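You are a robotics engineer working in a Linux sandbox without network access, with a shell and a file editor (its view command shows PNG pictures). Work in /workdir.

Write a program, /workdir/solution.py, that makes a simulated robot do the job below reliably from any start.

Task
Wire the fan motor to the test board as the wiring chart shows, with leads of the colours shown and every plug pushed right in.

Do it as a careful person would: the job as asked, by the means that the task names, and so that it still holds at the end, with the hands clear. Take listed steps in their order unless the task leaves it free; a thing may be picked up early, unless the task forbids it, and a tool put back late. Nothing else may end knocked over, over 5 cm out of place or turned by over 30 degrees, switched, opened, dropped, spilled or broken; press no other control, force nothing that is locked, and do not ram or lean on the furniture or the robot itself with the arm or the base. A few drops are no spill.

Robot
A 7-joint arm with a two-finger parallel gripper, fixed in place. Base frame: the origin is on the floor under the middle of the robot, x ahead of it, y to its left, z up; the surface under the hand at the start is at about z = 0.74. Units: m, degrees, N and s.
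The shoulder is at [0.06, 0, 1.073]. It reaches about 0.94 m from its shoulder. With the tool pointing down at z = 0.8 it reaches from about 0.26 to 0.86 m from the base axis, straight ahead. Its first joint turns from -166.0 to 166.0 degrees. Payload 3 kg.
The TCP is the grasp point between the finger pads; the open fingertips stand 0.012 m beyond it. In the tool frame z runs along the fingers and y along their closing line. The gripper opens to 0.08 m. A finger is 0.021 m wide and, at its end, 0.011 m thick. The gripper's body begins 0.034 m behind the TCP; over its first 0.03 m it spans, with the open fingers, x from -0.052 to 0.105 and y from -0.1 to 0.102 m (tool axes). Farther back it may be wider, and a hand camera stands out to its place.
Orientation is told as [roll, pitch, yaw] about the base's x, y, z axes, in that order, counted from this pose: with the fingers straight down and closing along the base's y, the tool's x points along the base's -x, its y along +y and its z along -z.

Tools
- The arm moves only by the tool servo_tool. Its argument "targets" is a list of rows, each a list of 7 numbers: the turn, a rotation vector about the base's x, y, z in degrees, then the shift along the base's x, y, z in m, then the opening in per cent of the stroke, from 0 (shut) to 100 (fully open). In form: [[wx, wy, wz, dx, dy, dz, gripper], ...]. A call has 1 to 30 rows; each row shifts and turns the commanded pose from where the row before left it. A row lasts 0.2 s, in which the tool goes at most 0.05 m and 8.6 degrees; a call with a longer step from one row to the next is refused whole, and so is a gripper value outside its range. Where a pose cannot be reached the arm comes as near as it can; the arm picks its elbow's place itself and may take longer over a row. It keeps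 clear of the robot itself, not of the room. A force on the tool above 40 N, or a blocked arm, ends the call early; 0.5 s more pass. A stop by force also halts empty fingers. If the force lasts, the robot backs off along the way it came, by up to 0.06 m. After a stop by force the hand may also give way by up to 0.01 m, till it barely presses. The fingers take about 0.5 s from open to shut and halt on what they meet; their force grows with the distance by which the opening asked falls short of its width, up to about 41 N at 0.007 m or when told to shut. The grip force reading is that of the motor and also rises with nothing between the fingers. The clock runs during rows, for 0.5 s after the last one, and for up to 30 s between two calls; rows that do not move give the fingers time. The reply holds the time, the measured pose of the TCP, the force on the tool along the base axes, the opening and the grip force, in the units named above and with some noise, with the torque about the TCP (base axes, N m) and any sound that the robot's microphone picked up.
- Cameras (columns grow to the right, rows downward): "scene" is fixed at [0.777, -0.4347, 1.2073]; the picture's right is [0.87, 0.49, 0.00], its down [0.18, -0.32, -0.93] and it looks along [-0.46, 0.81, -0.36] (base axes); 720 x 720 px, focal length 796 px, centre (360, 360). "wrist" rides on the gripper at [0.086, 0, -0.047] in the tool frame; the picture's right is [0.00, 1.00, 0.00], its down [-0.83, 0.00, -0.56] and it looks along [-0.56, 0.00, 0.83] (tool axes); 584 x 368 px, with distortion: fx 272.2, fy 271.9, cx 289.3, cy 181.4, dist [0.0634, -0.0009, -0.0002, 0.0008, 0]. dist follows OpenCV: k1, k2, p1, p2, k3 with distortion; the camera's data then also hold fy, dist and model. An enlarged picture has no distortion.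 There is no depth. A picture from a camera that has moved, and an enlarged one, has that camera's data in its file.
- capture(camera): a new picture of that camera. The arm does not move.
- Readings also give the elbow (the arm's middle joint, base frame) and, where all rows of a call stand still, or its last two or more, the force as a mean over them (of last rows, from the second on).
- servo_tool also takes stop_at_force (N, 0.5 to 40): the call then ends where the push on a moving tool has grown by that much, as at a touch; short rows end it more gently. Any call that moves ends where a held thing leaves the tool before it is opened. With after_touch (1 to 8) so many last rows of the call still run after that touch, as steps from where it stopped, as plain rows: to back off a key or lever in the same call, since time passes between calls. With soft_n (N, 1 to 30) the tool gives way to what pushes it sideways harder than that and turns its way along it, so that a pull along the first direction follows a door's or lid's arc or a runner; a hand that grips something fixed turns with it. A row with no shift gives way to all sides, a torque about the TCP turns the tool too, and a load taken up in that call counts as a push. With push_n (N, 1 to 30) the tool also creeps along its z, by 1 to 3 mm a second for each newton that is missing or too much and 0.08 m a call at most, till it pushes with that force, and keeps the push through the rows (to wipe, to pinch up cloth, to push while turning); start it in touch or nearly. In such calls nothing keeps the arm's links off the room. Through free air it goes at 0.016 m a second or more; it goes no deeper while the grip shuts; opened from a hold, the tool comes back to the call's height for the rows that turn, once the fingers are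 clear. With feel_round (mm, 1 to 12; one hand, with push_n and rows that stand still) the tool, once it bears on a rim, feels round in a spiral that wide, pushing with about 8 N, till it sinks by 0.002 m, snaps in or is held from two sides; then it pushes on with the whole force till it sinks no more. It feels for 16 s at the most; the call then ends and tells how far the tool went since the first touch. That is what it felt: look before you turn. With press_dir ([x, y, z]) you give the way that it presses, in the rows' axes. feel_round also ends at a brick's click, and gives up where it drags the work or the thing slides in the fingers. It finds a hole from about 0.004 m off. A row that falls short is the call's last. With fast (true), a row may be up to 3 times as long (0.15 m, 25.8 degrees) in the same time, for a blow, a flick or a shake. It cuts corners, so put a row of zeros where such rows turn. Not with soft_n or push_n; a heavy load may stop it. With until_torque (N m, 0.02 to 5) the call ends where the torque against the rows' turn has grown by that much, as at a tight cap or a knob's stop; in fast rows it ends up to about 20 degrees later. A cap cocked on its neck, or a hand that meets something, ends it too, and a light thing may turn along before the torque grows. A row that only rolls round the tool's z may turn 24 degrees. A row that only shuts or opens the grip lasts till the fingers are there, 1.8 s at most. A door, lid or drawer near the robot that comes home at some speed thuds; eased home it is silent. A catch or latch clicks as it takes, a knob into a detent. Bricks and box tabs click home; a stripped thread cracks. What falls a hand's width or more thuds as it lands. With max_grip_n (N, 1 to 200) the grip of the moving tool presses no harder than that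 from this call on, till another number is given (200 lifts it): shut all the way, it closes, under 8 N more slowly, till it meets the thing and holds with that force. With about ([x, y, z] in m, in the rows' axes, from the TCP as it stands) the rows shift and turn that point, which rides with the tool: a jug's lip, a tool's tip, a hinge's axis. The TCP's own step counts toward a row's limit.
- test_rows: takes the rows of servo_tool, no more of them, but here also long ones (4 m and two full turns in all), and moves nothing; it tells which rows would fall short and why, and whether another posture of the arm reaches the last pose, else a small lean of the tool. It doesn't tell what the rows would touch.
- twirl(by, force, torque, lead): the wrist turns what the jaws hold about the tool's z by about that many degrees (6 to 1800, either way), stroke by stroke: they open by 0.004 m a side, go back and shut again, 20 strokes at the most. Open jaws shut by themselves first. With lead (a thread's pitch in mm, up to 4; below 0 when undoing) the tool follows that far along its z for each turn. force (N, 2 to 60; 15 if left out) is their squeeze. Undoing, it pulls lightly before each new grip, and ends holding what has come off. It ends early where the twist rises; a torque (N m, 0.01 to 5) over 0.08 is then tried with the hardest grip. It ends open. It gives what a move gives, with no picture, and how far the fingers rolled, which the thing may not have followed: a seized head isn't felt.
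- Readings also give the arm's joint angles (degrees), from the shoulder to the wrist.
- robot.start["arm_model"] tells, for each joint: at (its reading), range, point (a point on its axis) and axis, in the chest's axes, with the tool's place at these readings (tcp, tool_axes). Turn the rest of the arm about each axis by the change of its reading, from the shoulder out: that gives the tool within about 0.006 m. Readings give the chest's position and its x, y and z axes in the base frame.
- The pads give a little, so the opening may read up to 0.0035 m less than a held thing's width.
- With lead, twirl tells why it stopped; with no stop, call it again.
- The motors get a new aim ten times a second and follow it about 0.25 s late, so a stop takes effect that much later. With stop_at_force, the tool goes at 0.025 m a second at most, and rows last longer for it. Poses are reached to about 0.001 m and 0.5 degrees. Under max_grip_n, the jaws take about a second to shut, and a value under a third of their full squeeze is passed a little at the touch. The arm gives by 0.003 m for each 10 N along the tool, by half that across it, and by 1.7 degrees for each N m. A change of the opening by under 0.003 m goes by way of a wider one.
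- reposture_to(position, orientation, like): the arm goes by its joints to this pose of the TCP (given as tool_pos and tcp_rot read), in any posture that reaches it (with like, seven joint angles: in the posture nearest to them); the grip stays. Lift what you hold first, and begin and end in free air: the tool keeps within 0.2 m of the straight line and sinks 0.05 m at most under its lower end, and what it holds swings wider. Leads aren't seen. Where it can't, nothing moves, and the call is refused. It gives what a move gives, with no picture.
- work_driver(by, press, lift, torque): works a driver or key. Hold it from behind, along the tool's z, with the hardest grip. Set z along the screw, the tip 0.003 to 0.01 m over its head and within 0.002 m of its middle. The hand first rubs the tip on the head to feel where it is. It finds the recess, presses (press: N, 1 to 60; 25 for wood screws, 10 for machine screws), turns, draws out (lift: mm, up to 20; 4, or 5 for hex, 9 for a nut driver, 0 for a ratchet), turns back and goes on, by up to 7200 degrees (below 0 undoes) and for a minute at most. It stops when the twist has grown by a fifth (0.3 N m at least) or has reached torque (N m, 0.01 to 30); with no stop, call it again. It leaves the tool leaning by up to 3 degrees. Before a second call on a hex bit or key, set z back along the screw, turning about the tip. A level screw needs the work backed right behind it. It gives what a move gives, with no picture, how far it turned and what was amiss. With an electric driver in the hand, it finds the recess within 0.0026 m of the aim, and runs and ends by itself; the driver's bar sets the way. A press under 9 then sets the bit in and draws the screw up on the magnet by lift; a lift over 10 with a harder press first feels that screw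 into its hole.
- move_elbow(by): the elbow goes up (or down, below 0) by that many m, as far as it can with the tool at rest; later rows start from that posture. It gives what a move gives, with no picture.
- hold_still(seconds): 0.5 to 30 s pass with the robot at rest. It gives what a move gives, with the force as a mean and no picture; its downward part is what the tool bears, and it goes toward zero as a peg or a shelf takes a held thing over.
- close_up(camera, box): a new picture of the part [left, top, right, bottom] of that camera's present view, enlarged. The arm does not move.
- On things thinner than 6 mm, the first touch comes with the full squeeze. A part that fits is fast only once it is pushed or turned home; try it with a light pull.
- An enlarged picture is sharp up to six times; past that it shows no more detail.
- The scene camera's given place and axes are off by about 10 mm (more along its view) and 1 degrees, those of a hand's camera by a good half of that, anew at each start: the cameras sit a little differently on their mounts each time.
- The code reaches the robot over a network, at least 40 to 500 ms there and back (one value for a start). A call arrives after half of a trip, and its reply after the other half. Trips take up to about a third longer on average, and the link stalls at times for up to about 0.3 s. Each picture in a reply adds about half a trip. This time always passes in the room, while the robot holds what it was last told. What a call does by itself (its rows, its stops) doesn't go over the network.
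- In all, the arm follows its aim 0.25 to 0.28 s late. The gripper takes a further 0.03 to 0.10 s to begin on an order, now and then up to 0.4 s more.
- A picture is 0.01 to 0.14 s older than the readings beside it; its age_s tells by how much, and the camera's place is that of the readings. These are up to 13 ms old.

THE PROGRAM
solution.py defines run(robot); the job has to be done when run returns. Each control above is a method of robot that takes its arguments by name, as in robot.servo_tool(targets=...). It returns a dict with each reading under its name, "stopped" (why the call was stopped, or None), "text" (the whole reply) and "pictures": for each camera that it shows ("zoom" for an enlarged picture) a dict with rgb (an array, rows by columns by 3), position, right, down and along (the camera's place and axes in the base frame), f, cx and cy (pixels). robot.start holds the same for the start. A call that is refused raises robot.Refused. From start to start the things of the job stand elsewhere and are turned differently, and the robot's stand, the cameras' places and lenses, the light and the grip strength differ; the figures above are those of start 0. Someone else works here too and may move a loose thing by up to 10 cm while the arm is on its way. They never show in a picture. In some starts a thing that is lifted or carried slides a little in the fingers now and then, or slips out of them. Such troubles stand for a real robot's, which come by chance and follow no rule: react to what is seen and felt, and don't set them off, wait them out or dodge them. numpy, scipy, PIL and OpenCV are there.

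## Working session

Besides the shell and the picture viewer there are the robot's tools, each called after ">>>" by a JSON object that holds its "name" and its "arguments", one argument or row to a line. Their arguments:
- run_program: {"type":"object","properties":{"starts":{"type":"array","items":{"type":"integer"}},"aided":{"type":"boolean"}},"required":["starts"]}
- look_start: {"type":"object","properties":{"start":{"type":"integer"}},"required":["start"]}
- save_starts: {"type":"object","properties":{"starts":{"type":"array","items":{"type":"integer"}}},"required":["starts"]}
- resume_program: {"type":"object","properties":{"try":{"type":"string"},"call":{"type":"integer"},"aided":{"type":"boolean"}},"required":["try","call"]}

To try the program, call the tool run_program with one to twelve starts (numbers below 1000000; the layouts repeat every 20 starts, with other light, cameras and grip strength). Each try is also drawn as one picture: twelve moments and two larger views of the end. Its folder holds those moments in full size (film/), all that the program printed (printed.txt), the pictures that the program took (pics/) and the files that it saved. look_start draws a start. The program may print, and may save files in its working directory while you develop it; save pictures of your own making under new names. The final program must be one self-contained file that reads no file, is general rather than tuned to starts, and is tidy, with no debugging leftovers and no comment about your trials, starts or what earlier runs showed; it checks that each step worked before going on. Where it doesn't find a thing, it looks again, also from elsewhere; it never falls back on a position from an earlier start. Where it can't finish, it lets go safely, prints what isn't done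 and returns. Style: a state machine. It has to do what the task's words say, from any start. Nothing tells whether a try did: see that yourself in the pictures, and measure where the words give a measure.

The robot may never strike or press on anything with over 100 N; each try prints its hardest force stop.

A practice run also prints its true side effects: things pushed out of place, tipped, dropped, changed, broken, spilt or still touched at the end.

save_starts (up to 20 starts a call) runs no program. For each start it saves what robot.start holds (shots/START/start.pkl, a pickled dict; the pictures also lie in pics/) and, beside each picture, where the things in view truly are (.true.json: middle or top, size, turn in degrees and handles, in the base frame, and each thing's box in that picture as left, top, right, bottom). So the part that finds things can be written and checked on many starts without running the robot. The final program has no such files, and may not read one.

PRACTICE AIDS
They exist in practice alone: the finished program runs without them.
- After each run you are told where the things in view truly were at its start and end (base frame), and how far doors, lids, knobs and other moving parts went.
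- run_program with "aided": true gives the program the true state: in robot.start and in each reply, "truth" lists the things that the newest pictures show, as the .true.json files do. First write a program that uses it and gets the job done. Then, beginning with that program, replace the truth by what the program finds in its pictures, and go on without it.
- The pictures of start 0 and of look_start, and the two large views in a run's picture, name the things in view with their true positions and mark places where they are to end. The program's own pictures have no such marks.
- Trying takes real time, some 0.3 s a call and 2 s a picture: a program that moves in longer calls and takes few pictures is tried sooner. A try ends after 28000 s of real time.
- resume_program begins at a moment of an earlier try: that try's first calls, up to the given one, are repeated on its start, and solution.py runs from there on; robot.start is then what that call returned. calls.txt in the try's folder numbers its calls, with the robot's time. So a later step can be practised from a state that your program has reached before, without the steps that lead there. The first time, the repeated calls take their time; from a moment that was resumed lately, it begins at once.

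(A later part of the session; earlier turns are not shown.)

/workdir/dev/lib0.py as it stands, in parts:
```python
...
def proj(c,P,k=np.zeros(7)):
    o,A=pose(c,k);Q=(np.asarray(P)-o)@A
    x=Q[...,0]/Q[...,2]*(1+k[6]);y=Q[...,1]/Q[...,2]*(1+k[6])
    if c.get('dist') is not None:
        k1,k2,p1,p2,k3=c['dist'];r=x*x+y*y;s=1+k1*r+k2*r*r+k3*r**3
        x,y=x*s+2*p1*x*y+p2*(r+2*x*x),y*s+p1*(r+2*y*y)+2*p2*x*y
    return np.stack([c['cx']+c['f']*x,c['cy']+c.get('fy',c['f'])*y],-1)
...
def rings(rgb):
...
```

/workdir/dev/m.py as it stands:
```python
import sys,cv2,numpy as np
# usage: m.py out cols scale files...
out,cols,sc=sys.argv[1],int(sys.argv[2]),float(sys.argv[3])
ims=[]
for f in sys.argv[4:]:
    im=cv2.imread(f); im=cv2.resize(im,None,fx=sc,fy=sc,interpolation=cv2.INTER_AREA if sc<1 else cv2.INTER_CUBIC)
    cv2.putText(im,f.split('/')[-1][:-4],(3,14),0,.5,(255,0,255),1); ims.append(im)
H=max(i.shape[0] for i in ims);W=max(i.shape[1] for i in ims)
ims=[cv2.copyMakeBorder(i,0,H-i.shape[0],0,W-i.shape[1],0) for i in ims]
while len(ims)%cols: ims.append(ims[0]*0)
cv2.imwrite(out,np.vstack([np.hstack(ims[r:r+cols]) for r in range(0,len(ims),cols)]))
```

```bash
cd /workdir; cat > dev/ba1.py <<'E'
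import sys;sys.path.insert(0,'dev')
from lib0 import *
V=pickle.load(open('v/V.pkl','rb'))
S=np.array([[.322+.0263*i,.567-.0264*i,.78] for i in range(10)]+[[.6143+.0264*i,.2715-.0267*i,.78] for i in range(4)])
k=np.zeros(7)
for thr,fs in((.012,1e-4),(.004,1e-4),(.002,1e-4),(.002,.1)):
    obs=[]
    for vi,(c,d) in enumerate(V):
        if not len(d): continue
        u=proj(c,S,k);dist=np.linalg.norm(S-c['position'],axis=1)
        for j in range(14):
            e=np.linalg.norm(d[:,:2]-u[j],axis=1)/c['f']*dist[j];i=e.argmin()
            if e[i]<thr: obs.append((vi,j,d[i,:2],d[i,3]/c['f']*((S[j]-c['position'])@c['along'])))
    def res(x):
        kk=x[:7];SS=x[7:].reshape(-1,3)
        return np.r_[np.concatenate([(proj(V[v][0],SS[j],kk)-u)*272/V[v][0]['f'] for v,j,u,_ in obs]),kk[:3]/.01*.3,kk[3:6]/.01*.3,kk[6]/fs*.3]
    r=least_squares(res,np.r_[k,S.ravel()],loss='soft_l1',f_scale=.4,x_scale=1e-3);k=r.x[:7];S=r.x[7:].reshape(-1,3)
    e=r.fun[:-7].reshape(-1,2);print(len(obs),'rms',np.sqrt((e**2).mean()),'med',np.median(np.abs(e)),k,np.sqrt(np.diag(np.linalg.inv(r.jac.T@r.jac)))[:7]*.3)
print(S,np.linalg.norm(np.diff(S,axis=0),axis=1))
print(np.median([o[3] for o in obs]))
for vi in range(len(V)):
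    ee=np.array([x for x,o in zip(e,obs) if o[0]==vi]);print(vi,V[vi][0]['f'],len(ee),ee.mean(0) if len(ee) else '',ee.std(0) if len(ee) else '')
pickle.dump((k,S),open('v/k0.pkl','wb'))
E
python3 dev/ba1.py
```

```text
91 rms 1.3011723957438077 med 0.10200019947218153 [ 0.0012  0.0025  0.0037 -0.0053  0.0002 -0.0012 -0.    ] [0.0094 0.0005 0.0003 0.0009 0.0007 0.0004 0.0001]
91 rms 0.14591191722982902 med 0.08737107039902314 [ 0.0047  0.0026  0.0038 -0.0054  0.0003 -0.0012 -0.    ] [0.0099 0.0005 0.0002 0.0009 0.0006 0.0004 0.0001]
91 rms 0.14591191605381798 med 0.0873710679126018 [ 0.0047  0.0026  0.0038 -0.0054  0.0003 -0.0012 -0.    ] [0.0099 0.0005 0.0002 0.0009 0.0006 0.0004 0.0001]
91 rms 0.14298938461881172 med 0.08966671795382028 [ 0.0047  0.0027  0.0044 -0.0056  0.0004 -0.0012 -0.0025] [0.0099 0.0005 0.0006 0.0009 0.0006 0.0004 0.0023]
[[0.3169 0.5652 0.7851]
 [0.3431 0.539  0.7851]
 [0.3692 0.5128 0.7851]
 [0.3953 0.4866 0.7852]
 [0.4215 0.4605 0.7852]
 [0.4477 0.4343 0.7851]
 [0.4738 0.4081 0.7852]
 [0.4999 0.3819 0.7851]
 [0.5261 0.3557 0.7851]
 [0.5521 0.3294 0.7853]
 [0.6079 0.2738 0.7851]
 [0.634  0.2473 0.7852]
 [0.6602 0.2215 0.785 ]
 [0.6863 0.1953 0.785 ]] [0.037  0.037  0.037  0.037  0.037  0.037  0.037  0.037  0.037  0.0789 0.0371 0.0368 0.037 ]
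0.014489896803711865
0 272.2 10 [0.1104 0.0061] [0.0633 0.054 ]
1 282.5 9 [0.0343 0.0601] [0.0513 0.047 ]
2 564.7 6 [-0.0989 -0.1216] [0.0597 0.0437]
3 272.2 6 [-0.0161  0.1039] [0.0311 0.0754]
4 272.2 7 [-0.356  -0.0242] [0.03   0.0808]
5 272.2 7 [0.0023 0.1511] [0.0781 0.042 ]
6 272.2 5 [-0.1775 -0.3176] [0.0809 0.0255]
7 272.2 6 [0.1159 0.0932] [0.0583 0.039 ]
8 554.1 4 [-0.0648  0.0464] [0.0239 0.0476]
9 272.2 10 [ 0.1941 -0.022 ] [0.1295 0.0487]
10 554.1 5 [-0.1208 -0.1512] [0.1007 0.1002]
11 272.2 9 [0.109 0.072] [0.0243 0.0215]
12 554.1 7 [-0.0471 -0.0903] [0.0183 0.0197]
13 272.2 0  
14 804.5 0  
```

```bash
cd /workdir; cat > dev/rect.py <<'E'
import sys;sys.path.insert(0,'dev')
from lib0 import *
V=pickle.load(open('v/V.pkl','rb'));k,S=pickle.load(open('v/k0.pkl','rb'))
t=S[9]-S[0];t[2]=0;t/=np.linalg.norm(t);n=np.array([-t[1],t[0],0]);z=np.array([0,0,1.]);print(t,n,(S-S[0])@n)
def grid(im,u0,v0,s,sg=-1):
    for u in np.arange(-.1,.7,.02):
        x=int((u-u0)/s);cv2.line(im,(x,0),(x,6),(255,0,255));
        if round(u*100)%4==0: cv2.putText(im,'%d'%round(u*100),(x-6,16),0,.35,(255,0,255))
    for v in np.arange(-.3,1.2,.01):
        y=int((v0-v)/s);cv2.line(im,(0,y),(6,y),(255,0,255));cv2.putText(im,'%d'%round(v*100),(8,y+4),0,.35,(255,0,255))
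ims=[]
for vi in (9,11):
    X,Y=np.meshgrid(np.arange(1500),np.arange(260));P=S[0]*[1,1,0]+(-.06+X*.0004)[...,None]*t+(.835-Y*.0004)[...,None]*z
    u=proj(V[vi][0],P,k).astype('f4');im=cv2.remap(V[vi][0]['rgb'][:,:,::-1].copy(),u[...,0],u[...,1],1);grid(im,-.06,.835,.0004);ims.append(im)
X,Y=np.meshgrid(np.arange(1500),np.arange(400));P=S[0]*[1,1,0]+(-.06+X*.0004)[...,None]*t+(.14-Y*.0004)[...,None]*n+.815*z
u=proj(V[0][0],P,k).astype('f4');im=cv2.remap(V[0][0]['rgb'][:,:,::-1].copy(),u[...,0],u[...,1],1);grid(im,-.06,.14,.0004);ims.append(im)
cv2.imwrite('v/a.png',np.vstack(ims))
import json
for th in json.load(open('shots/0/pics/000_scene.true.json'))['things']:
    if 'plug' in th['name']: p=np.array(th['centre'])-S[0];print(th['name'],round(p@t,3),round(p@n,3),th['yaw']+45)
E
python3 dev/rect.py
```

```text
[ 0.7062 -0.708   0.    ] [0.708  0.7062 0.    ] [ 0.     -0.      0.     -0.      0.0001  0.0001  0.0001  0.0001  0.0001  0.      0.0002  0.      0.0003  0.0003]
red plug -0.01 -0.083 22.0
red plug 0.022 -0.054 25.0
yellow plug 0.072 -0.049 0.0
yellow plug 0.111 -0.05 1.0
red plug 0.155 -0.064 13.0
red plug 0.194 -0.055 13.0
black plug 0.234 -0.118 8.0
black plug 0.274 -0.112 8.0
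red plug 0.337 -0.093 13.0
red plug 0.374 -0.077 13.0
```

View /workdir/v/a.png

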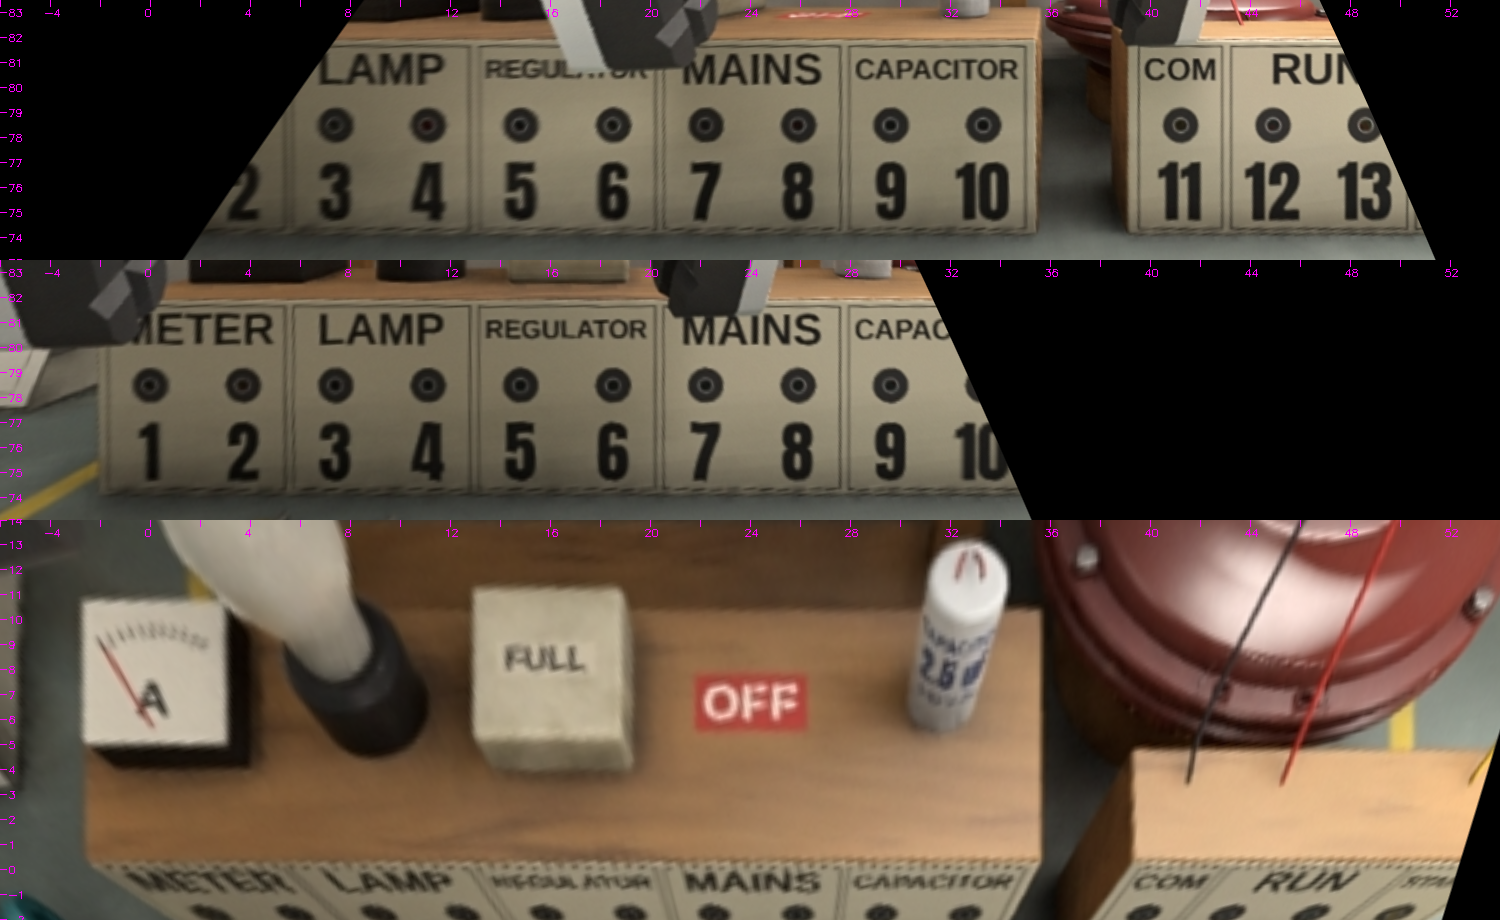

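```bash
cd /workdir; cat > dev/ex.py <<'E'
import numpy as np, pickle, time, os
from scipy.spatial.transform import Rotation as Rot
np.set_printoptions(precision=4,suppress=True,linewidth=200)
R0=np.diag([-1.,1,-1])
def rot(r): return Rot.from_euler('xyz',r['tcp_rot'],degrees=True).as_matrix()@R0
def ori(yaw,pitch=0,roll=0): return Rot.from_euler('xyz',[roll,pitch,yaw],degrees=True).as_matrix()@R0
class X:
    def __init__(s,robot):
        s.robot=robot;s.r=robot.start;s.log=[];s.g=100
    def rows(s,rows,tag='',**kw):
        r=s.r=s.robot.servo_tool(targets=[[float(a) for a in x] for x in rows],**kw)
        print(tag,'t',r['time'],r['tool_pos'],r['tcp_rot'],'F',r.get('mean force',r['force']),'op',r['opening'],r['grasp_force'],r['stopped'],[ (k,v) for k,v in r.items() if k not in('stopped','text','time','tool_pos','tcp_rot','force','mean force','torque','opening','grasp_force','joint angles','elbow','chest position','chest axes','pictures','truth',"joints allow a turn about the tool's z of")])
        return r
    def go(s,p,R=None,g=None,step=.04,hold=2,**kw):
        r=s.r;R=rot(r) if R is None else R;s.g=g=s.g if g is None else g
        d=np.array(p)-r['tool_pos'];w=Rot.from_matrix(R@rot(r).T).as_rotvec(degrees=True)
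        n=int(max(np.linalg.norm(d)/step,np.linalg.norm(w)/8))+1
        return s.rows([[*(w/n),*(d/n),g]]*n+[[0]*6+[g]]*hold,'go %s'%np.round(p,4),**kw)
    def cap(s,c,box=None):
        r=s.robot.capture(camera=c) if box is None else s.robot.close_up(camera=c,box=[int(b) for b in box])
        r=dict(r);r['last']={k:v for k,v in s.r.items() if k!='pictures'}
        s.log.append(r);pickle.dump(s.log,open('log.pkl','wb'));return r
    def zoom(s,P,half=60):
        c=pickle.load(open('/workdir/shots/%d/start.pkl'%s.start,'rb'))['pictures']['scene'];q=np.array(P)-c['position']
        u=c['cx']+c['f']*(q@c['right'])/(q@c['along']);v=c['cy']+c['f']*(q@c['down'])/(q@c['along'])
        u=np.clip(u,half,720-half);v=np.clip(v,half,720-half)
        return s.cap('scene',[u-half,v-half,u+half,v+half])
E
cat > solution.py <<'E'
import sys;sys.path.insert(0,'/workdir/dev')
from ex import *
def run(robot):
    x=X(robot);x.start=0
    S0=np.array([.3169,.5652,0]);t=np.array([.7071,-.7071,0]);n=np.array([.7071,.7071,0]);z=np.array([0,0,1.])
    B=lambda u,v,h:S0+u*t+v*n+h*z
    x.go([.45,.12,1.05],ori(30.5));x.go([.45,.12,1.05],ori(30.5));x.zoom([.45,.12,1.09],130)
    x.go([.45,.12,1.05],ori(120.5));x.go([.45,.12,1.05],ori(120.5),g=30);x.zoom([.45,.12,1.09],150)
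    x.go(B(.2,-.1,.9),ori(45),100,hold=0)
    for i in range(4): x.rows([[0]*6+[100]]*2,'hold')
    for i in range(4): x.rows([[0,0,0,.0005,0,0,100]],'x+.5')
    for i in range(4): x.rows([[0,0,0,-.0005,0,0,100]],'x-.5')
    for i in range(3): x.rows([[0,0,0,0,0,-.0005,100]],'z-.5')
    for u,v,h,a in((.1,-.1,.92,(10,0,0)),(.3,-.1,.92,(80,0,0)),(.4,-.1,.92,(10,0,0)),(.25,-.1,.95,(45,0,25)),(.25,-.1,.95,(45,0,-25)),(.25,-.12,.93,(45,15,0))):
        x.go(B(u,v,h),ori(*a),hold=5);x.cap('wrist')
    p=np.array([.399,.316,.746]);a=np.radians(53);d=np.array([np.cos(a),np.sin(a),0]);p=p-.001*d
    R=ori(53,0)
    x.go(p+.05*z,R,37);x.go(p+.02*z,R);x.go(p+.02*z,R);x.cap('wrist');x.cap('wrist',[192,200,392,326])
    x.go(p,R,step=.003,stop_at_force=4);x.zoom(p)
    x.rows([[0,0,0,0,0,.0005,37]]+[[0]*6+[37]]*2,'up')
    x.rows([[0]*6+[0]],'close');x.g=0;x.zoom(p);x.cap('wrist',[192,242,392,368])
    x.go(p+.05*z);x.zoom(p+.04*z);x.cap('wrist');x.cap('wrist',[192,242,392,368]);x.cap('scene')
E
```

```text
(no output)
```

>>> {"name": "run_program", "arguments": {
  "starts": [0],
  "aided": true
}}

```text
start 0: the program ran to its end; ended at 62 s after 50 calls; force stops 0; side effects: tb black a is still touched; picture: runs/003_start0/film.png
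truly, at the start (base frame, m): red test lead middle [0.235, 0.388, 0.743]; red plug middle [0.251, 0.514, 0.746], turned -23.0 degrees; red plug middle [0.294, 0.512, 0.746], turned -20.0 degrees; yellow test lead middle [0.254, 0.372, 0.743]; yellow plug middle [0.333, 0.48, 0.746], turned -45.0 degrees; yellow plug middle [0.36, 0.451, 0.746], turned -44.0 degrees; red test lead middle [0.329, 0.287, 0.742]; red plug middle [0.381, 0.41, 0.746], turned -32.0 degrees; red plug middle [0.415, 0.389, 0.746], turned -32.0 degrees; black test lead middle [0.336, 0.199, 0.742]; black plug middle [0.399, 0.316, 0.746], turned -37.0 degrees; black plug middle [0.431, 0.292, 0.746], turned -37.0 degrees; red test lead middle [0.447, 0.137, 0.744]; red plug middle [0.489, 0.261, 0.746], turned -32.0 degrees; red plug middle [0.527, 0.246, 0.746], turned -32.0 degrees; yellow test lead middle [0.431, 0.093, 0.743]
truly, at the end (base frame, m): red test lead middle [0.235, 0.388, 0.743]; red plug middle [0.251, 0.514, 0.746], turned -23.0 degrees; yellow test lead middle [0.254, 0.372, 0.743]; yellow plug middle [0.333, 0.48, 0.746], turned -45.0 degrees; yellow plug middle [0.36, 0.451, 0.746], turned -44.0 degrees; red test lead middle [0.331, 0.286, 0.742]; red plug middle [0.381, 0.41, 0.746], turned -32.0 degrees; red plug middle [0.413, 0.388, 0.746], turned -21.0 degrees; black test lead middle [0.337, 0.2, 0.752]; black plug middle [0.4, 0.316, 0.786], turned -37.0 degrees; black plug middle [0.431, 0.292, 0.746], turned -37.0 degrees; red test lead middle [0.447, 0.137, 0.744]; red plug middle [0.489, 0.261, 0.746], turned -32.0 degrees; red plug middle [0.527, 0.246, 0.746], turned -32.0 degrees; yellow test lead middle [0.431, 0.093, 0.743]; yellow plug middle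 [0.523, 0.189, 0.746], turned -51.0 degrees
 0.0799 0.0 None []
x-.5 t 21.6 [0.3898, 0.3518, 0.9001] [0.2, -0.2, 45.1] F [0.3, 0.2, -0.5] op 0.0799 0.0 None []
x-.5 t 22.6 [0.3898, 0.3518, 0.9001] [0.2, -0.2, 45.1] F [0.1, -0.1, -0.7] op 0.0799 0.0 None []
x-.5 t 23.5 [0.3898, 0.3518, 0.9001] [0.2, -0.2, 45.1] F [-0.3, -0.1, -0.3] op 0.0799 0.1 None []
x-.5 t 24.4 [0.3876, 0.3525, 0.8988] [0.2, -0.2, 45.1] F [0.1, -0.2, 0.0] op 0.0799 0.0 None []
z-.5 t 25.4 [0.3879, 0.3525, 0.9001] [0.2, -0.2, 45.1] F [0.7, 0.3, -0.8] op 0.0799 0.1 None []
z-.5 t 26.3 [0.3888, 0.353, 0.8999] [0.2, -0.2, 45.0] F [-0.6, 0.6, -0.7] op 0.0799 0.0 None []
z-.5 t 27.2 [0.3884, 0.3529, 0.8975] [0.2, -0.2, 45.0] F [-0.4, 0.0, 0.5] op 0.0799 0.1 None []
go [0.3169 0.4238 0.92  ] t 30.2 [0.3173, 0.4218, 0.922] [-0.3, 0.0, 10.1] F [0.07, 0.03, 0.4] op 0.0799 0.1 None []
go [0.4583 0.2824 0.92  ] t 34.1 [0.4568, 0.2842, 0.9217] [0.3, 0.2, 80.0] F [0.09, -0.09, -0.04] op 0.0799 0.1 None []
go [0.529  0.2117 0.92  ] t 37.9 [0.5303, 0.2117, 0.9182] [-0.1, 0.0, 10.3] F [0.32, 0.03, 0.04] op 0.0799 0.0 None []
go [0.423  0.3177 0.95  ] t 41.2 [0.4216, 0.3148, 0.9509] [24.8, 0.1, 44.7] F [-0.02, 0.16, 0.11] op 0.0799 0.0 None []
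go [0.423  0.3177 0.95  ] t 44.7 [0.4242, 0.3199, 0.9483] [-24.9, 0.0, 45.1] F [0.15, -0.13, 0.0] op 0.0799 0.1 None []
go [0.4088 0.3036 0.93  ] t 47.5 [0.4091, 0.3034, 0.9298] [0.0, 14.9, 45.1] F [0.2, -0.23, 0.33] op 0.0799 0.1 None []
go [0.3984 0.3152 0.796 ] t 49.9 [0.3973, 0.3157, 0.7975] [0.0, 0.1, 52.7] F [-0.13, 0.38, -0.17] op 0.0304 0.0 None []
go [0.3984 0.3152 0.766 ] t 51.2 [0.3979, 0.3159, 0.7645] [0.0, 0.1, 53.2] F [0.53, 0.41, -0.74] op 0.0304 0.0 None []
go [0.3984 0.3152 0.766 ] t 52.5 [0.3984, 0.3147, 0.7662] [0.0, 0.1, 53.2] F [0.09, 0.0, -0.06] op 0.0304 0.1 None []
go [0.3984 0.3152 0.746 ] t 55.1 [0.3983, 0.3143, 0.7552] [-0.1, -0.2, 52.8] F [1.0, -1.6, 5.2] op 0.03 0.2 stopped in row 6: the force on the tool changed by as much as was asked; the commanded pose now lies on the row's line, as far along as the tool got [('stopped in row 6', "the force on the tool changed by as much as was asked; the commanded pose now lies on the row's line, as far along as the tool got")]
up t 56.8 [0.3982, 0.3143, 0.7555] [-0.2, -0.3, 52.8] F [0.15, 0.04, 0.16] op 0.03 0.0 None []
close t 58.0 [0.3982, 0.3143, 0.7556] [-0.2, -0.3, 52.8] F [-0.01, -0.05, 0.09] op 0.0108 41.5 None []
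go [0.3984 0.3152 0.796 ] t 60.2 [0.399, 0.3155, 0.7948] [-0.2, -0.2, 52.8] F [0.05, 0.03, -0.03] op 0.0108 41.2 None []
```

```bash
cd /workdir; D=$(ls -d runs/* | tail -1); cut -c1-250 $D/printed.txt; ls $D/pics/*.png
```

```text
go [0.45 0.12 1.05] t 2.7 [0.4495, 0.1199, 1.0519] [-0.1, 0.1, 30.5] F [0.5, -0.36, -0.24] op 0.0798 0.1 None []
go [0.45 0.12 1.05] t 4.0 [0.4504, 0.1202, 1.0489] [-0.2, 0.2, 30.5] F [-0.28, -0.1, -0.04] op 0.0798 0.0 None []
go [0.45 0.12 1.05] t 7.9 [0.4502, 0.1201, 1.0492] [0.4, -0.3, 120.4] F [0.06, 0.01, -0.06] op 0.0798 0.1 None []
go [0.45 0.12 1.05] t 9.3 [0.4497, 0.1211, 1.0504] [-0.1, 0.2, 120.4] F [-0.08, 0.12, 0.01] op 0.0239 0.1 None []
go [0.3876 0.3531 0.9   ] t 12.3 [0.3883, 0.3526, 0.9003] [0.1, -0.2, 44.9] F [0.9, 0.5, 0.0] op 0.0799 0.0 None []
hold t 13.5 [0.3881, 0.3523, 0.9] [0.2, -0.2, 45.1] F [0.07, 0.03, -0.04] op 0.0799 0.1 None []
hold t 14.7 [0.3881, 0.3523, 0.9] [0.2, -0.2, 45.1] F [0.07, -0.17, 0.12] op 0.0799 0.0 None []
hold t 15.8 [0.3881, 0.3523, 0.9] [0.2, -0.2, 45.1] F [-0.09, 0.24, -0.2] op 0.0799 0.0 None []
hold t 16.9 [0.3881, 0.3523, 0.9] [0.2, -0.2, 45.1] F [-0.15, 0.28, -0.12] op 0.0799 0.0 None []
x+.5 t 17.9 [0.3881, 0.3523, 0.9] [0.2, -0.2, 45.1] F [-0.4, -0.1, -0.6] op 0.0799 0.1 None []
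x+.5 t 18.8 [0.3899, 0.3518, 0.9002] [0.2, -0.2, 45.0] F [0.4, 0.9, 0.4] op 0.0799 0.0 None []
x+.5 t 19.8 [0.3898, 0.3518, 0.9001] [0.2, -0.2, 45.1] F [-0.6, 0.2, -0.2] op 0.0799 0.1 None []
x+.5 t 20.7 [0.3898, 0.3518, 0.9001] [0.2, -0.2, 45.1] F [-0.3, 0.0, 0.0] op 0.0799 0.0 None []
x-.5 t 21.6 [0.3898, 0.3518, 0.9001] [0.2, -0.2, 45.1] F [0.3, 0.2, -0.5] op 0.0799 0.0 None []
x-.5 t 22.6 [0.3898, 0.3518, 0.9001] [0.2, -0.2, 45.1] F [0.1, -0.1, -0.7] op 0.0799 0.0 None []
x-.5 t 23.5 [0.3898, 0.3518, 0.9001] [0.2, -0.2, 45.1] F [-0.3, -0.1, -0.3] op 0.0799 0.1 None []
x-.5 t 24.4 [0.3876, 0.3525, 0.8988] [0.2, -0.2, 45.1] F [0.1, -0.2, 0.0] op 0.0799 0.0 None []
z-.5 t 25.4 [0.3879, 0.3525, 0.9001] [0.2, -0.2, 45.1] F [0.7, 0.3, -0.8] op 0.0799 0.1 None []
z-.5 t 26.3 [0.3888, 0.353, 0.8999] [0.2, -0.2, 45.0] F [-0.6, 0.6, -0.7] op 0.0799 0.0 None []
z-.5 t 27.2 [0.3884, 0.3529, 0.8975] [0.2, -0.2, 45.0] F [-0.4, 0.0, 0.5] op 0.0799 0.1 None []
go [0.3169 0.4238 0.92  ] t 30.2 [0.3173, 0.4218, 0.922] [-0.3, 0.0, 10.1] F [0.07, 0.03, 0.4] op 0.0799 0.1 None []
go [0.4583 0.2824 0.92  ] t 34.1 [0.4568, 0.2842, 0.9217] [0.3, 0.2, 80.0] F [0.09, -0.09, -0.04] op 0.0799 0.1 None []
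go [0.529  0.2117 0.92  ] t 37.9 [0.5303, 0.2117, 0.9182] [-0.1, 0.0, 10.3] F [0.32, 0.03, 0.04] op 0.0799 0.0 None []
go [0.423  0.3177 0.95  ] t 41.2 [0.4216, 0.3148, 0.9509] [24.8, 0.1, 44.7] F [-0.02, 0.16, 0.11] op 0.0799 0.0 None []
go [0.423  0.3177 0.95  ] t 44.7 [0.4242, 0.3199, 0.9483] [-24.9, 0.0, 45.1] F [0.15, -0.13, 0.0] op 0.0799 0.1 None []
go [0.4088 0.3036 0.93  ] t 47.5 [0.4091, 0.3034, 0.9298] [0.0, 14.9, 45.1] F [0.2, -0.23, 0.33] op 0.0799 0.1 None []
go [0.3984 0.3152 0.796 ] t 49.9 [0.3973, 0.3157, 0.7975] [0.0, 0.1, 52.7] F [-0.13, 0.38, -0.17] op 0.0304 0.0 None []
go [0.3984 0.3152 0.766 ] t 51.2 [0.3979, 0.3159, 0.7645] [0.0, 0.1, 53.2] F [0.53, 0.41, -0.74] op 0.0304 0.0 None []
go [0.3984 0.3152 0.766 ] t 52.5 [0.3984, 0.3147, 0.7662] [0.0, 0.1, 53.2] F [0.09, 0.0, -0.06] op 0.0304 0.1 None []
go [0.3984 0.3152 0.746 ] t 55.1 [0.3983, 0.3143, 0.7552] [-0.1, -0.2, 52.8] F [1.0, -1.6, 5.2] op 0.03 0.2 stopped in row 6: the force on the tool changed by as much as was asked; the commanded pose now lies on the row's line, as far along as the to
up t 56.8 [0.3982, 0.3143, 0.7555] [-0.2, -0.3, 52.8] F [0.15, 0.04, 0.16] op 0.03 0.0 None []
close t 58.0 [0.3982, 0.3143, 0.7556] [-0.2, -0.3, 52.8] F [-0.01, -0.05, 0.09] op 0.0108 41.5 None []
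go [0.3984 0.3152 0.796 ] t 60.2 [0.399, 0.3155, 0.7948] [-0.2, -0.2, 52.8] F [0.05, 0.03, -0.03] op 0.0108 41.2 None []
runs/003_start0/pics/000_scene.png
runs/003_start0/pics/000_wrist.png
runs/003_start0/pics/003_zoom.png
runs/003_start0/pics/007_zoom.png
runs/003_start0/pics/029_wrist.png
runs/003_start0/pics/031_wrist.png
runs/003_start0/pics/034_wrist.png
runs/003_start0/pics/036_wrist.png
runs/003_start0/pics/039_wrist.png
runs/003_start0/pics/041_wrist.png
runs/003_start0/pics/046_wrist.png
runs/003_start0/pics/047_zoom.png
runs/003_start0/pics/050_zoom.png
runs/003_start0/pics/053_zoom.png
runs/003_start0/pics/054_zoom.png
runs/003_start0/pics/056_zoom.png
runs/003_start0/pics/058_wrist.png
runs/003_start0/pics/059_zoom.png
runs/003_start0/pics/060_scene.png
```

```bash
cd /workdir; P=runs/003_start0/pics; python3 dev/m.py v/a.png 3 .8 $P/003_zoom.png $P/007_zoom.png $P/050_zoom.png $P/053_zoom.png $P/056_zoom.png $P/060_scene.png;  python3 dev/m.py v/b.png 3 1 $P/046_wrist.png $P/047_zoom.png $P/054_zoom.png $P/058_wrist.png $P/059_zoom.png
```

```text
(no output)
```

View /workdir/v/a.png

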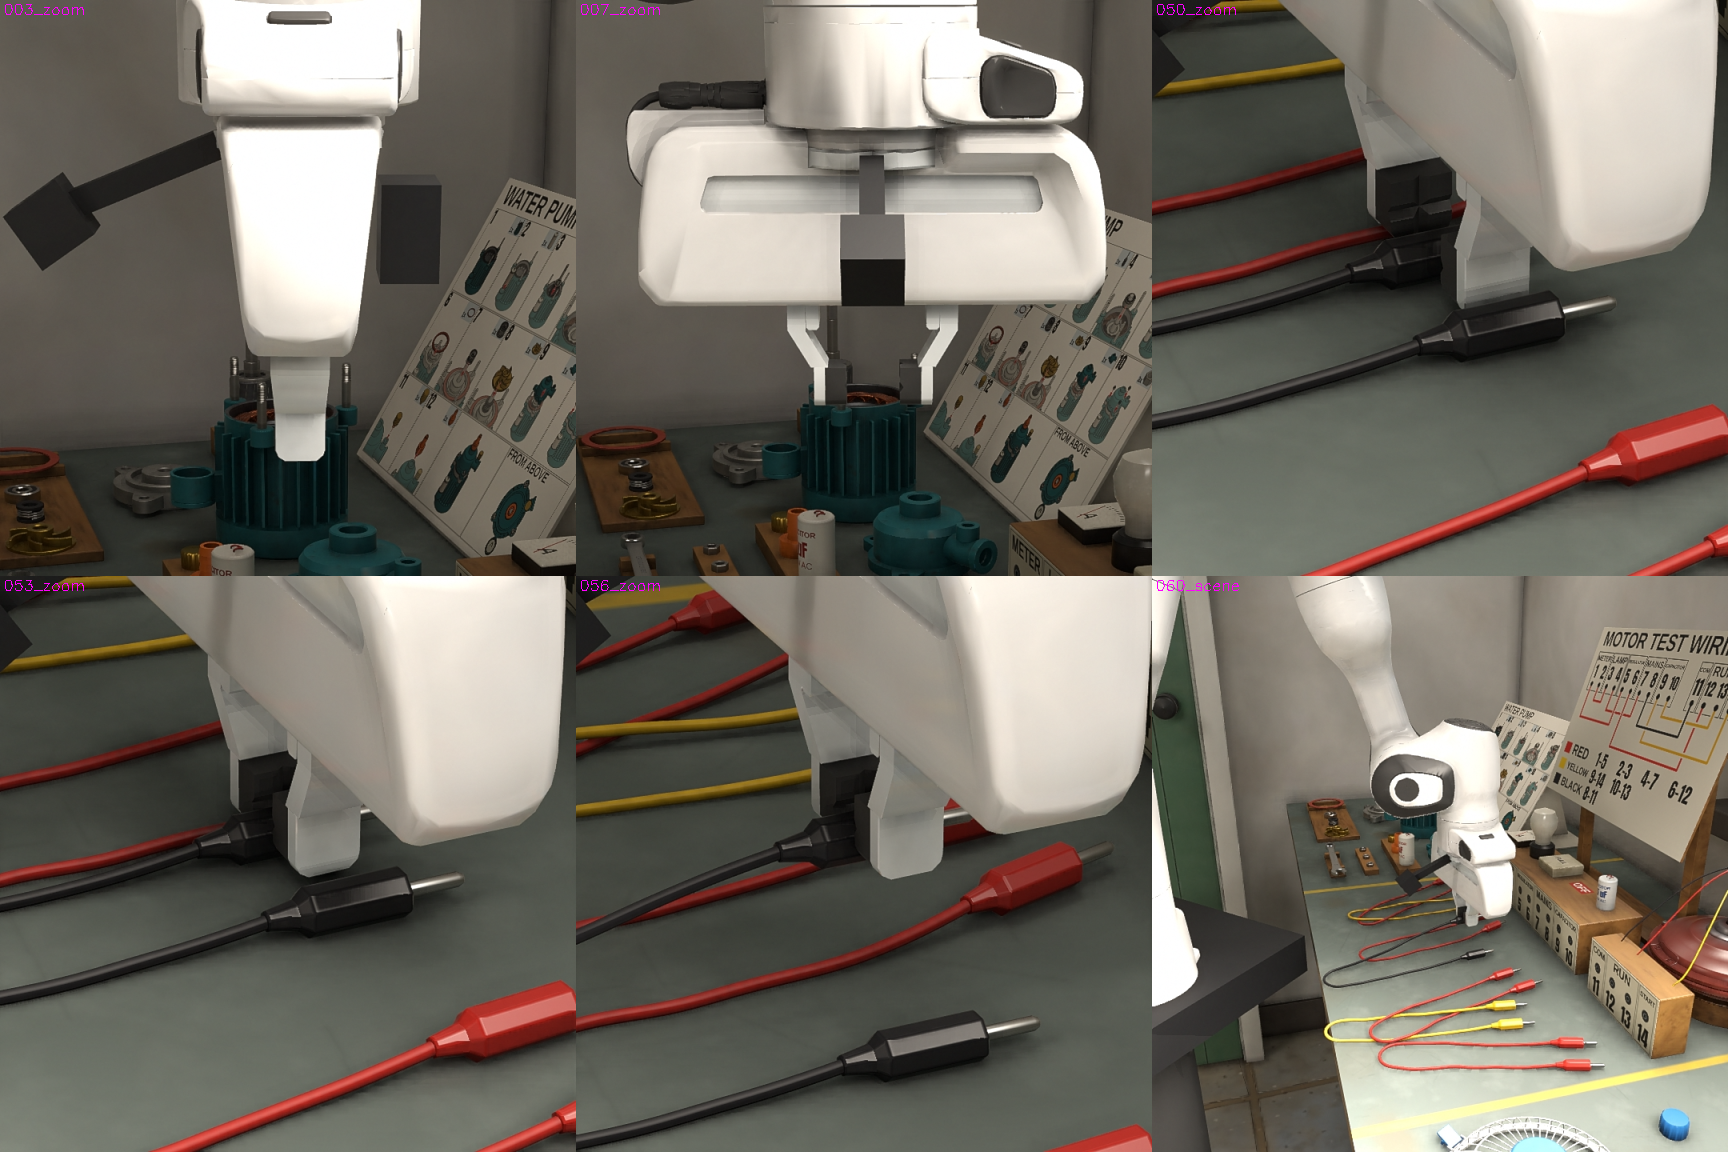

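View /workdir/v/b.png

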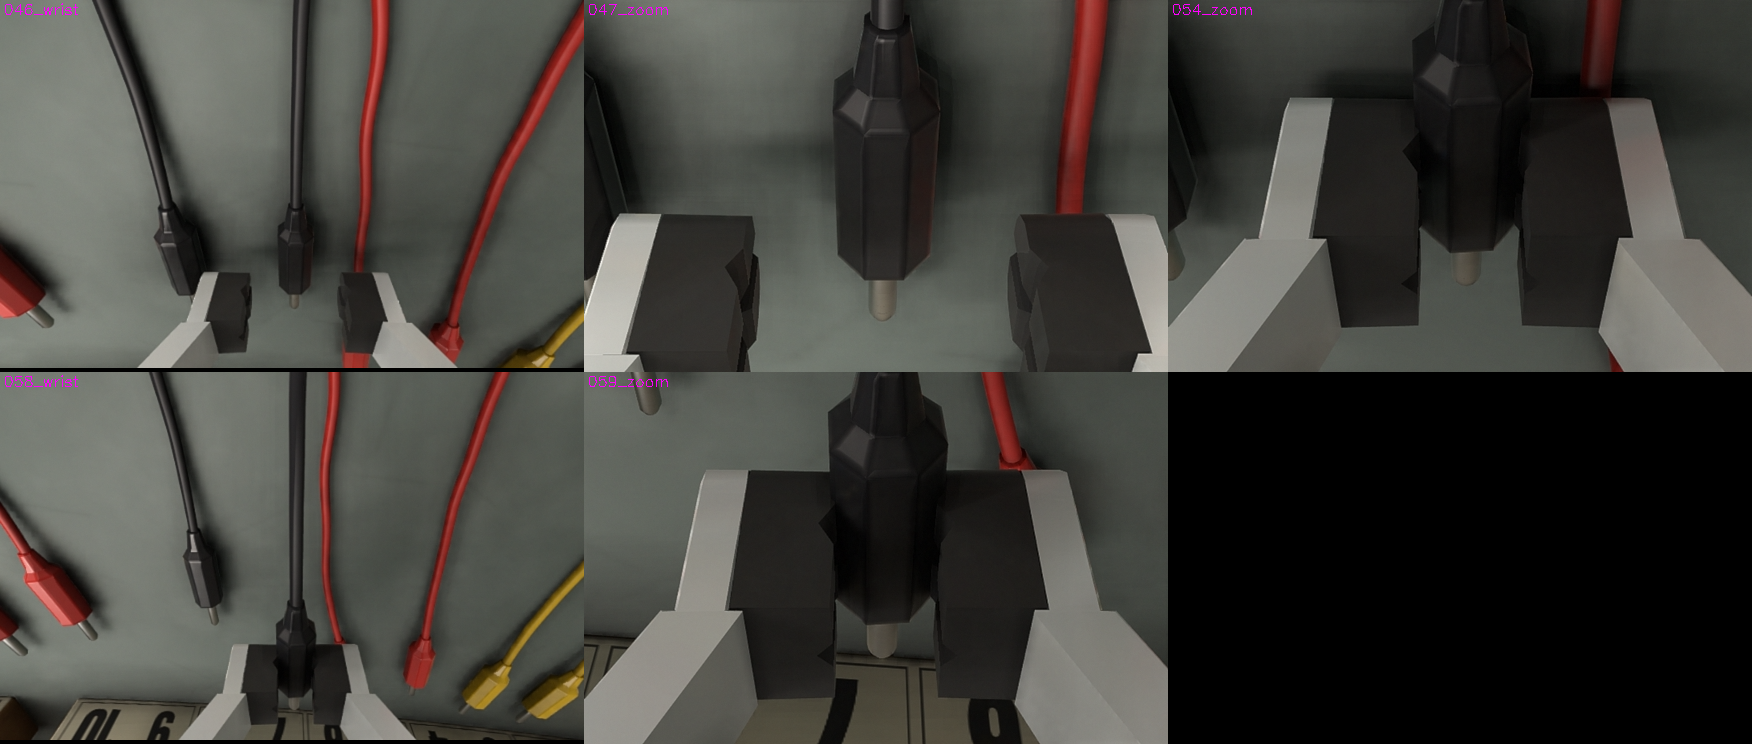

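```bash
cd /workdir; cat > dev/ba2.py <<'E'
import sys;sys.path.insert(0,'dev')
from lib0 import *
V=pickle.load(open('v/V.pkl','rb'))
for r in pickle.load(open('runs/003_start0/log.pkl','rb'))[2:8]:
    c=r['pictures']['wrist'];V.append((c,rings(c['rgb'])))
pickle.dump(V,open('v/V2.pkl','wb'))
E
python3 dev/ba2.py; sed -e 's/V.pkl/V2.pkl/' -e 's/,(.002,.1))/,(.002,.1),(.002,1e-4))/' dev/ba1.py > dev/ba3.py; python3 dev/ba3.py
```

```text
142 rms 1.1089463798107289 med 0.09915249357046424 [-0.0013  0.0022  0.0038 -0.005   0.0003 -0.001  -0.    ] [0.0002 0.0002 0.0001 0.0006 0.0005 0.0003 0.0001]
142 rms 0.17133279685806554 med 0.09648174213644736 [-0.0013  0.0022  0.0038 -0.005   0.0006 -0.001  -0.    ] [0.0002 0.0002 0.0001 0.0006 0.0005 0.0003 0.0001]
142 rms 0.17133279685806554 med 0.09648174213644736 [-0.0013  0.0022  0.0038 -0.005   0.0006 -0.001  -0.    ] [0.0002 0.0002 0.0001 0.0006 0.0005 0.0003 0.0001]
142 rms 0.17121201715297857 med 0.09399293722993965 [-0.0014  0.0022  0.0039 -0.005   0.0006 -0.001  -0.0005] [0.0002 0.0002 0.0004 0.0006 0.0005 0.0003 0.0016]
142 rms 0.17133279685687028 med 0.09648174118938743 [-0.0013  0.0022  0.0038 -0.005   0.0006 -0.001  -0.    ] [0.0002 0.0002 0.0001 0.0006 0.0005 0.0003 0.0001]
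[[0.3218 0.5614 0.7845]
 [0.3479 0.5352 0.7845]
 [0.3741 0.5091 0.7845]
 [0.4001 0.4828 0.7846]
 [0.4263 0.4567 0.7846]
 [0.4524 0.4306 0.7846]
 [0.4785 0.4044 0.7846]
 [0.5047 0.3781 0.7846]
 [0.5309 0.352  0.7845]
 [0.5569 0.3258 0.7847]
 [0.6128 0.27   0.7846]
 [0.6388 0.2438 0.7846]
 [0.665  0.2177 0.7845]
 [0.6911 0.1915 0.7846]] [0.037  0.037  0.037  0.037  0.037  0.037  0.037  0.037  0.037  0.0789 0.037  0.0369 0.037 ]
0.014308976469115523
0 272.2 10 [0.0875 0.0088] [0.0488 0.0633]
1 282.5 9 [0.0235 0.0619] [0.0587 0.0313]
2 564.7 6 [-0.133  -0.1021] [0.0247 0.0246]
3 272.2 6 [-0.0413  0.0085] [0.0886 0.0889]
4 272.2 7 [-0.3127 -0.171 ] [0.0545 0.1095]
5 272.2 7 [0.0243 0.0317] [0.04   0.0645]
6 272.2 5 [-0.2386 -0.4649] [0.1438 0.0451]
7 272.2 6 [0.203  0.0494] [0.0949 0.0328]
8 554.1 4 [-0.0306  0.0187] [0.0628 0.0171]
9 272.2 10 [ 0.3    -0.0464] [0.0737 0.0471]
10 554.1 5 [-0.0908 -0.1659] [0.1833 0.1026]
11 272.2 9 [0.0428 0.0941] [0.0562 0.0183]
12 554.1 7 [-0.0857 -0.0755] [0.0458 0.0187]
13 272.2 0  
14 804.5 0  
15 272.2 9 [0.1985 0.0713] [0.0741 0.0636]
16 272.2 8 [0.0479 0.0608] [0.0416 0.1163]
17 272.2 7 [-0.0285  0.0378] [0.0583 0.0341]
18 272.2 10 [ 0.0602 -0.1631] [0.0557 0.0276]
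19 272.2 10 [-0.1389  0.3724] [0.0451 0.0822]
20 272.2 7 [-0.2812  0.0655] [0.0484 0.0535]
```

```bash
cd /workdir; cat > solution.py <<'E'
import sys;sys.path.insert(0,'/workdir/dev')
from ex import *
def run(robot):
    x=X(robot);x.start=0;x.g=0
    x.rows([[0]*6+[0]],'start')
    S0=np.array([.3218,.5614,0]);t=np.array([.7063,-.7079,0]);n=np.array([.7079,.7063,0]);z=np.array([0,0,1.])
    B=lambda u,v,h:S0+u*t+v*n+h*z
    R=ori(45);u=.037*7;h=.7846+.009
    x.go(B(u,-.06,h),R);x.go(B(u,-.036,h),R);x.cap('wrist',[192,242,392,368]);x.zoom(B(u,-.01,.785))
    def loc(): p=np.array(x.r['tool_pos'])-S0;print('   u,v,h err',np.array([p@t-u,p@n,p[2]-h])*1000,'F',np.array(x.r['force'])@np.array([t,n,z]).T)
    loc()
    for i in range(14):
        r=x.rows([[0,0,0,*(n*.002),0]]+[[0]*6+[0]]*2,'push');loc()
        if np.array(r['mean force'])@n<-22: break
        if i==4: x.cap('wrist',[192,242,392,368])
    x.cap('wrist',[192,242,392,368]);x.zoom(B(u,-.01,.785))
    x.rows([[0,0,0,*(-n*.002),0]]+[[0]*6+[0]]*2,'pull');loc()
    x.rows([[0,0,0,*(-n*.002),0]]+[[0]*6+[0]]*2,'pull');loc()
    x.rows([[0]*6+[30]],'open');x.g=30;loc()
    x.go(B(u,-.03,.83));x.cap('wrist');x.zoom(B(u,-.01,.785));r=x.cap('scene');print([a for a in r['truth'] if 'black' in a['name']])
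E
```

```text
(no output)
```

>>> {"name": "resume_program", "arguments": {
  "try": "003_start0",
  "call": 50,
  "aided": true
}}

```text
start 0: the program ran to its end; ended at 92 s after 29 calls; force stops 0; side effects: none; picture: runs/004_start0/film.png
truly, at the start (base frame, m): red test lead middle [0.235, 0.388, 0.743]; red plug middle [0.251, 0.514, 0.746], turned -23.0 degrees; red plug middle [0.294, 0.512, 0.746], turned -20.0 degrees; yellow test lead middle [0.254, 0.372, 0.743]; yellow plug middle [0.333, 0.48, 0.746], turned -45.0 degrees; yellow plug middle [0.36, 0.451, 0.746], turned -44.0 degrees; red test lead middle [0.329, 0.287, 0.742]; red plug middle [0.381, 0.41, 0.746], turned -32.0 degrees; red plug middle [0.415, 0.389, 0.746], turned -32.0 degrees; black test lead middle [0.336, 0.199, 0.742]; black plug middle [0.399, 0.316, 0.746], turned -37.0 degrees; black plug middle [0.431, 0.292, 0.746], turned -37.0 degrees; red test lead middle [0.447, 0.137, 0.744]; red plug middle [0.489, 0.261, 0.746], turned -32.0 degrees; red plug middle [0.527, 0.246, 0.746], turned -32.0 degrees; yellow test lead middle [0.431, 0.093, 0.743]
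truly, at the end (base frame, m): red test lead middle [0.235, 0.388, 0.743]; red plug middle [0.251, 0.514, 0.746], turned -23.0 degrees; red plug middle [0.294, 0.512, 0.746], turned -20.0 degrees; yellow test lead middle [0.254, 0.372, 0.743]; yellow plug middle [0.333, 0.48, 0.746], turned -45.0 degrees; yellow plug middle [0.36, 0.451, 0.746], turned -44.0 degrees; red test lead middle [0.355, 0.281, 0.742]; red plug middle [0.381, 0.41, 0.746], turned -31.0 degrees; red plug middle [0.417, 0.398, 0.746], turned -18.0 degrees; black test lead middle [0.391, 0.243, 0.753]; black plug middle [0.495, 0.369, 0.785], turned -45.0 degrees; black plug middle [0.438, 0.294, 0.746], turned -3.0 degrees; red test lead middle [0.447, 0.137, 0.744]; red plug middle [0.489, 0.261, 0.746], turned -32.0 degrees; red plug middle [0.527, 0.246, 0.746], turned -32.0 degrees; yellow test lead middle [0.431, 0.093, 0.743]
  1.3   ] F [-1.7637 -3.6082 -1.3   ]
push t 74.6 [0.4876, 0.3611, 0.794] [0.2, 0.4, 45.3] F [-4.17, 0.4, -2.86] op 0.0107 40.8 None []
   u,v,h err [ -0.1031 -24.1021   0.4   ] F [-3.6747 -1.984  -3.    ]
push t 75.9 [0.4891, 0.3627, 0.7941] [0.2, 0.4, 45.2] F [-3.47, 0.05, -2.76] op 0.0107 41.0 None []
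   u,v,h err [ -0.1763 -21.9101   0.5   ] F [-2.6846 -2.1243 -2.8   ]
push t 77.2 [0.4904, 0.3639, 0.7942] [0.2, 0.4, 45.3] F [-3.59, -0.09, -3.01] op 0.0107 40.9 None []
   u,v,h err [ -0.1076 -20.1423   0.6   ] F [-2.6851 -1.7001 -3.5   ]
push t 78.5 [0.4914, 0.3648, 0.794] [0.2, 0.3, 45.2] F [-2.89, 0.29, -3.44] op 0.0107 41.0 None []
   u,v,h err [ -0.0384 -18.7987   0.4   ] F [-2.4016 -2.2654 -3.2   ]
push t 79.9 [0.4927, 0.3663, 0.7941] [0.3, 0.4, 45.3] F [-5.09, -1.46, -2.76] op 0.0107 41.0 None []
   u,v,h err [ -0.182 -16.819   0.5  ] F [-1.6207 -5.0222 -3.8   ]
push t 81.4 [0.4935, 0.3668, 0.7941] [0.5, 0.4, 45.5] F [-8.18, -4.08, -1.38] op 0.0107 41.1 None []
   u,v,h err [  0.029  -15.8995   0.5   ] F [-2.4653 -8.4173 -1.5   ]
push t 82.7 [0.4937, 0.3673, 0.794] [0.6, 0.4, 45.7] F [-10.59, -6.07, -0.38] op 0.0107 41.1 None []
   u,v,h err [ -0.1836 -15.4048   0.4   ] F [ -3.5221 -11.8833  -0.7   ]
push t 84.0 [0.4942, 0.3677, 0.794] [0.8, 0.4, 45.9] F [-12.92, -7.87, 0.63] op 0.0107 40.9 None []
   u,v,h err [ -0.1137 -14.7684   0.4   ] F [ -3.3762 -15.8429   0.6   ]
pull t 86.0 [0.4942, 0.3678, 0.794] [0.8, 0.3, 45.8] F [-8.54, -5.18, -1.17] op 0.0107 41.5 None []
   u,v,h err [ -0.1844 -14.6977   0.4   ] F [ -2.5337 -10.468   -0.4   ]
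pull t 87.4 [0.494, 0.3678, 0.7941] [0.7, 0.3, 45.5] F [-1.89, -0.3, -6.95] op 0.0107 41.4 None []
   u,v,h err [ -0.3257 -14.8393   0.5   ] F [-1.6945 -2.2646 -7.3   ]
open t 89.4 [0.4941, 0.3678, 0.7941] [0.8, 0.3, 45.5] F [-0.4, 0.01, -0.12] op 0.0234 0.1 None []
   u,v,h err [ -0.2551 -14.7685   0.5   ] F [-0.0713  0.4949 -0.3   ]
go [0.4835 0.3569 0.83  ] t 90.8 [0.4851, 0.3565, 0.8324] [0.2, 0.0, 45.0] F [-0.21, -0.43, 0.58] op 0.0234 0.1 None []
[{'name': 'black test lead', 'centre': [0.391, 0.243, 0.753], 'corners': [[0.312, 0.214, 0.744], [0.365, 0.174, 0.742], [0.477, 0.35, 0.785], [0.477, 0.35, 0.785]], 'top_z': 0.785}, {'name': 'black plug', 'centre': [0.495, 0.369, 0.785], 'size': [0.012, 0.012, 0.053], 'yaw': -45.0, 'tilt': 90, 'foot_top_z': [0.779, 0.791]}, {'name': 'black plug', 'centre': [0.438, 0.294, 0.746], 'size': [0.012, 0.012, 0.053], 'yaw': -3.0, 'tilt': 90, 'foot_top_z': [0.74, 0.752]}]
```

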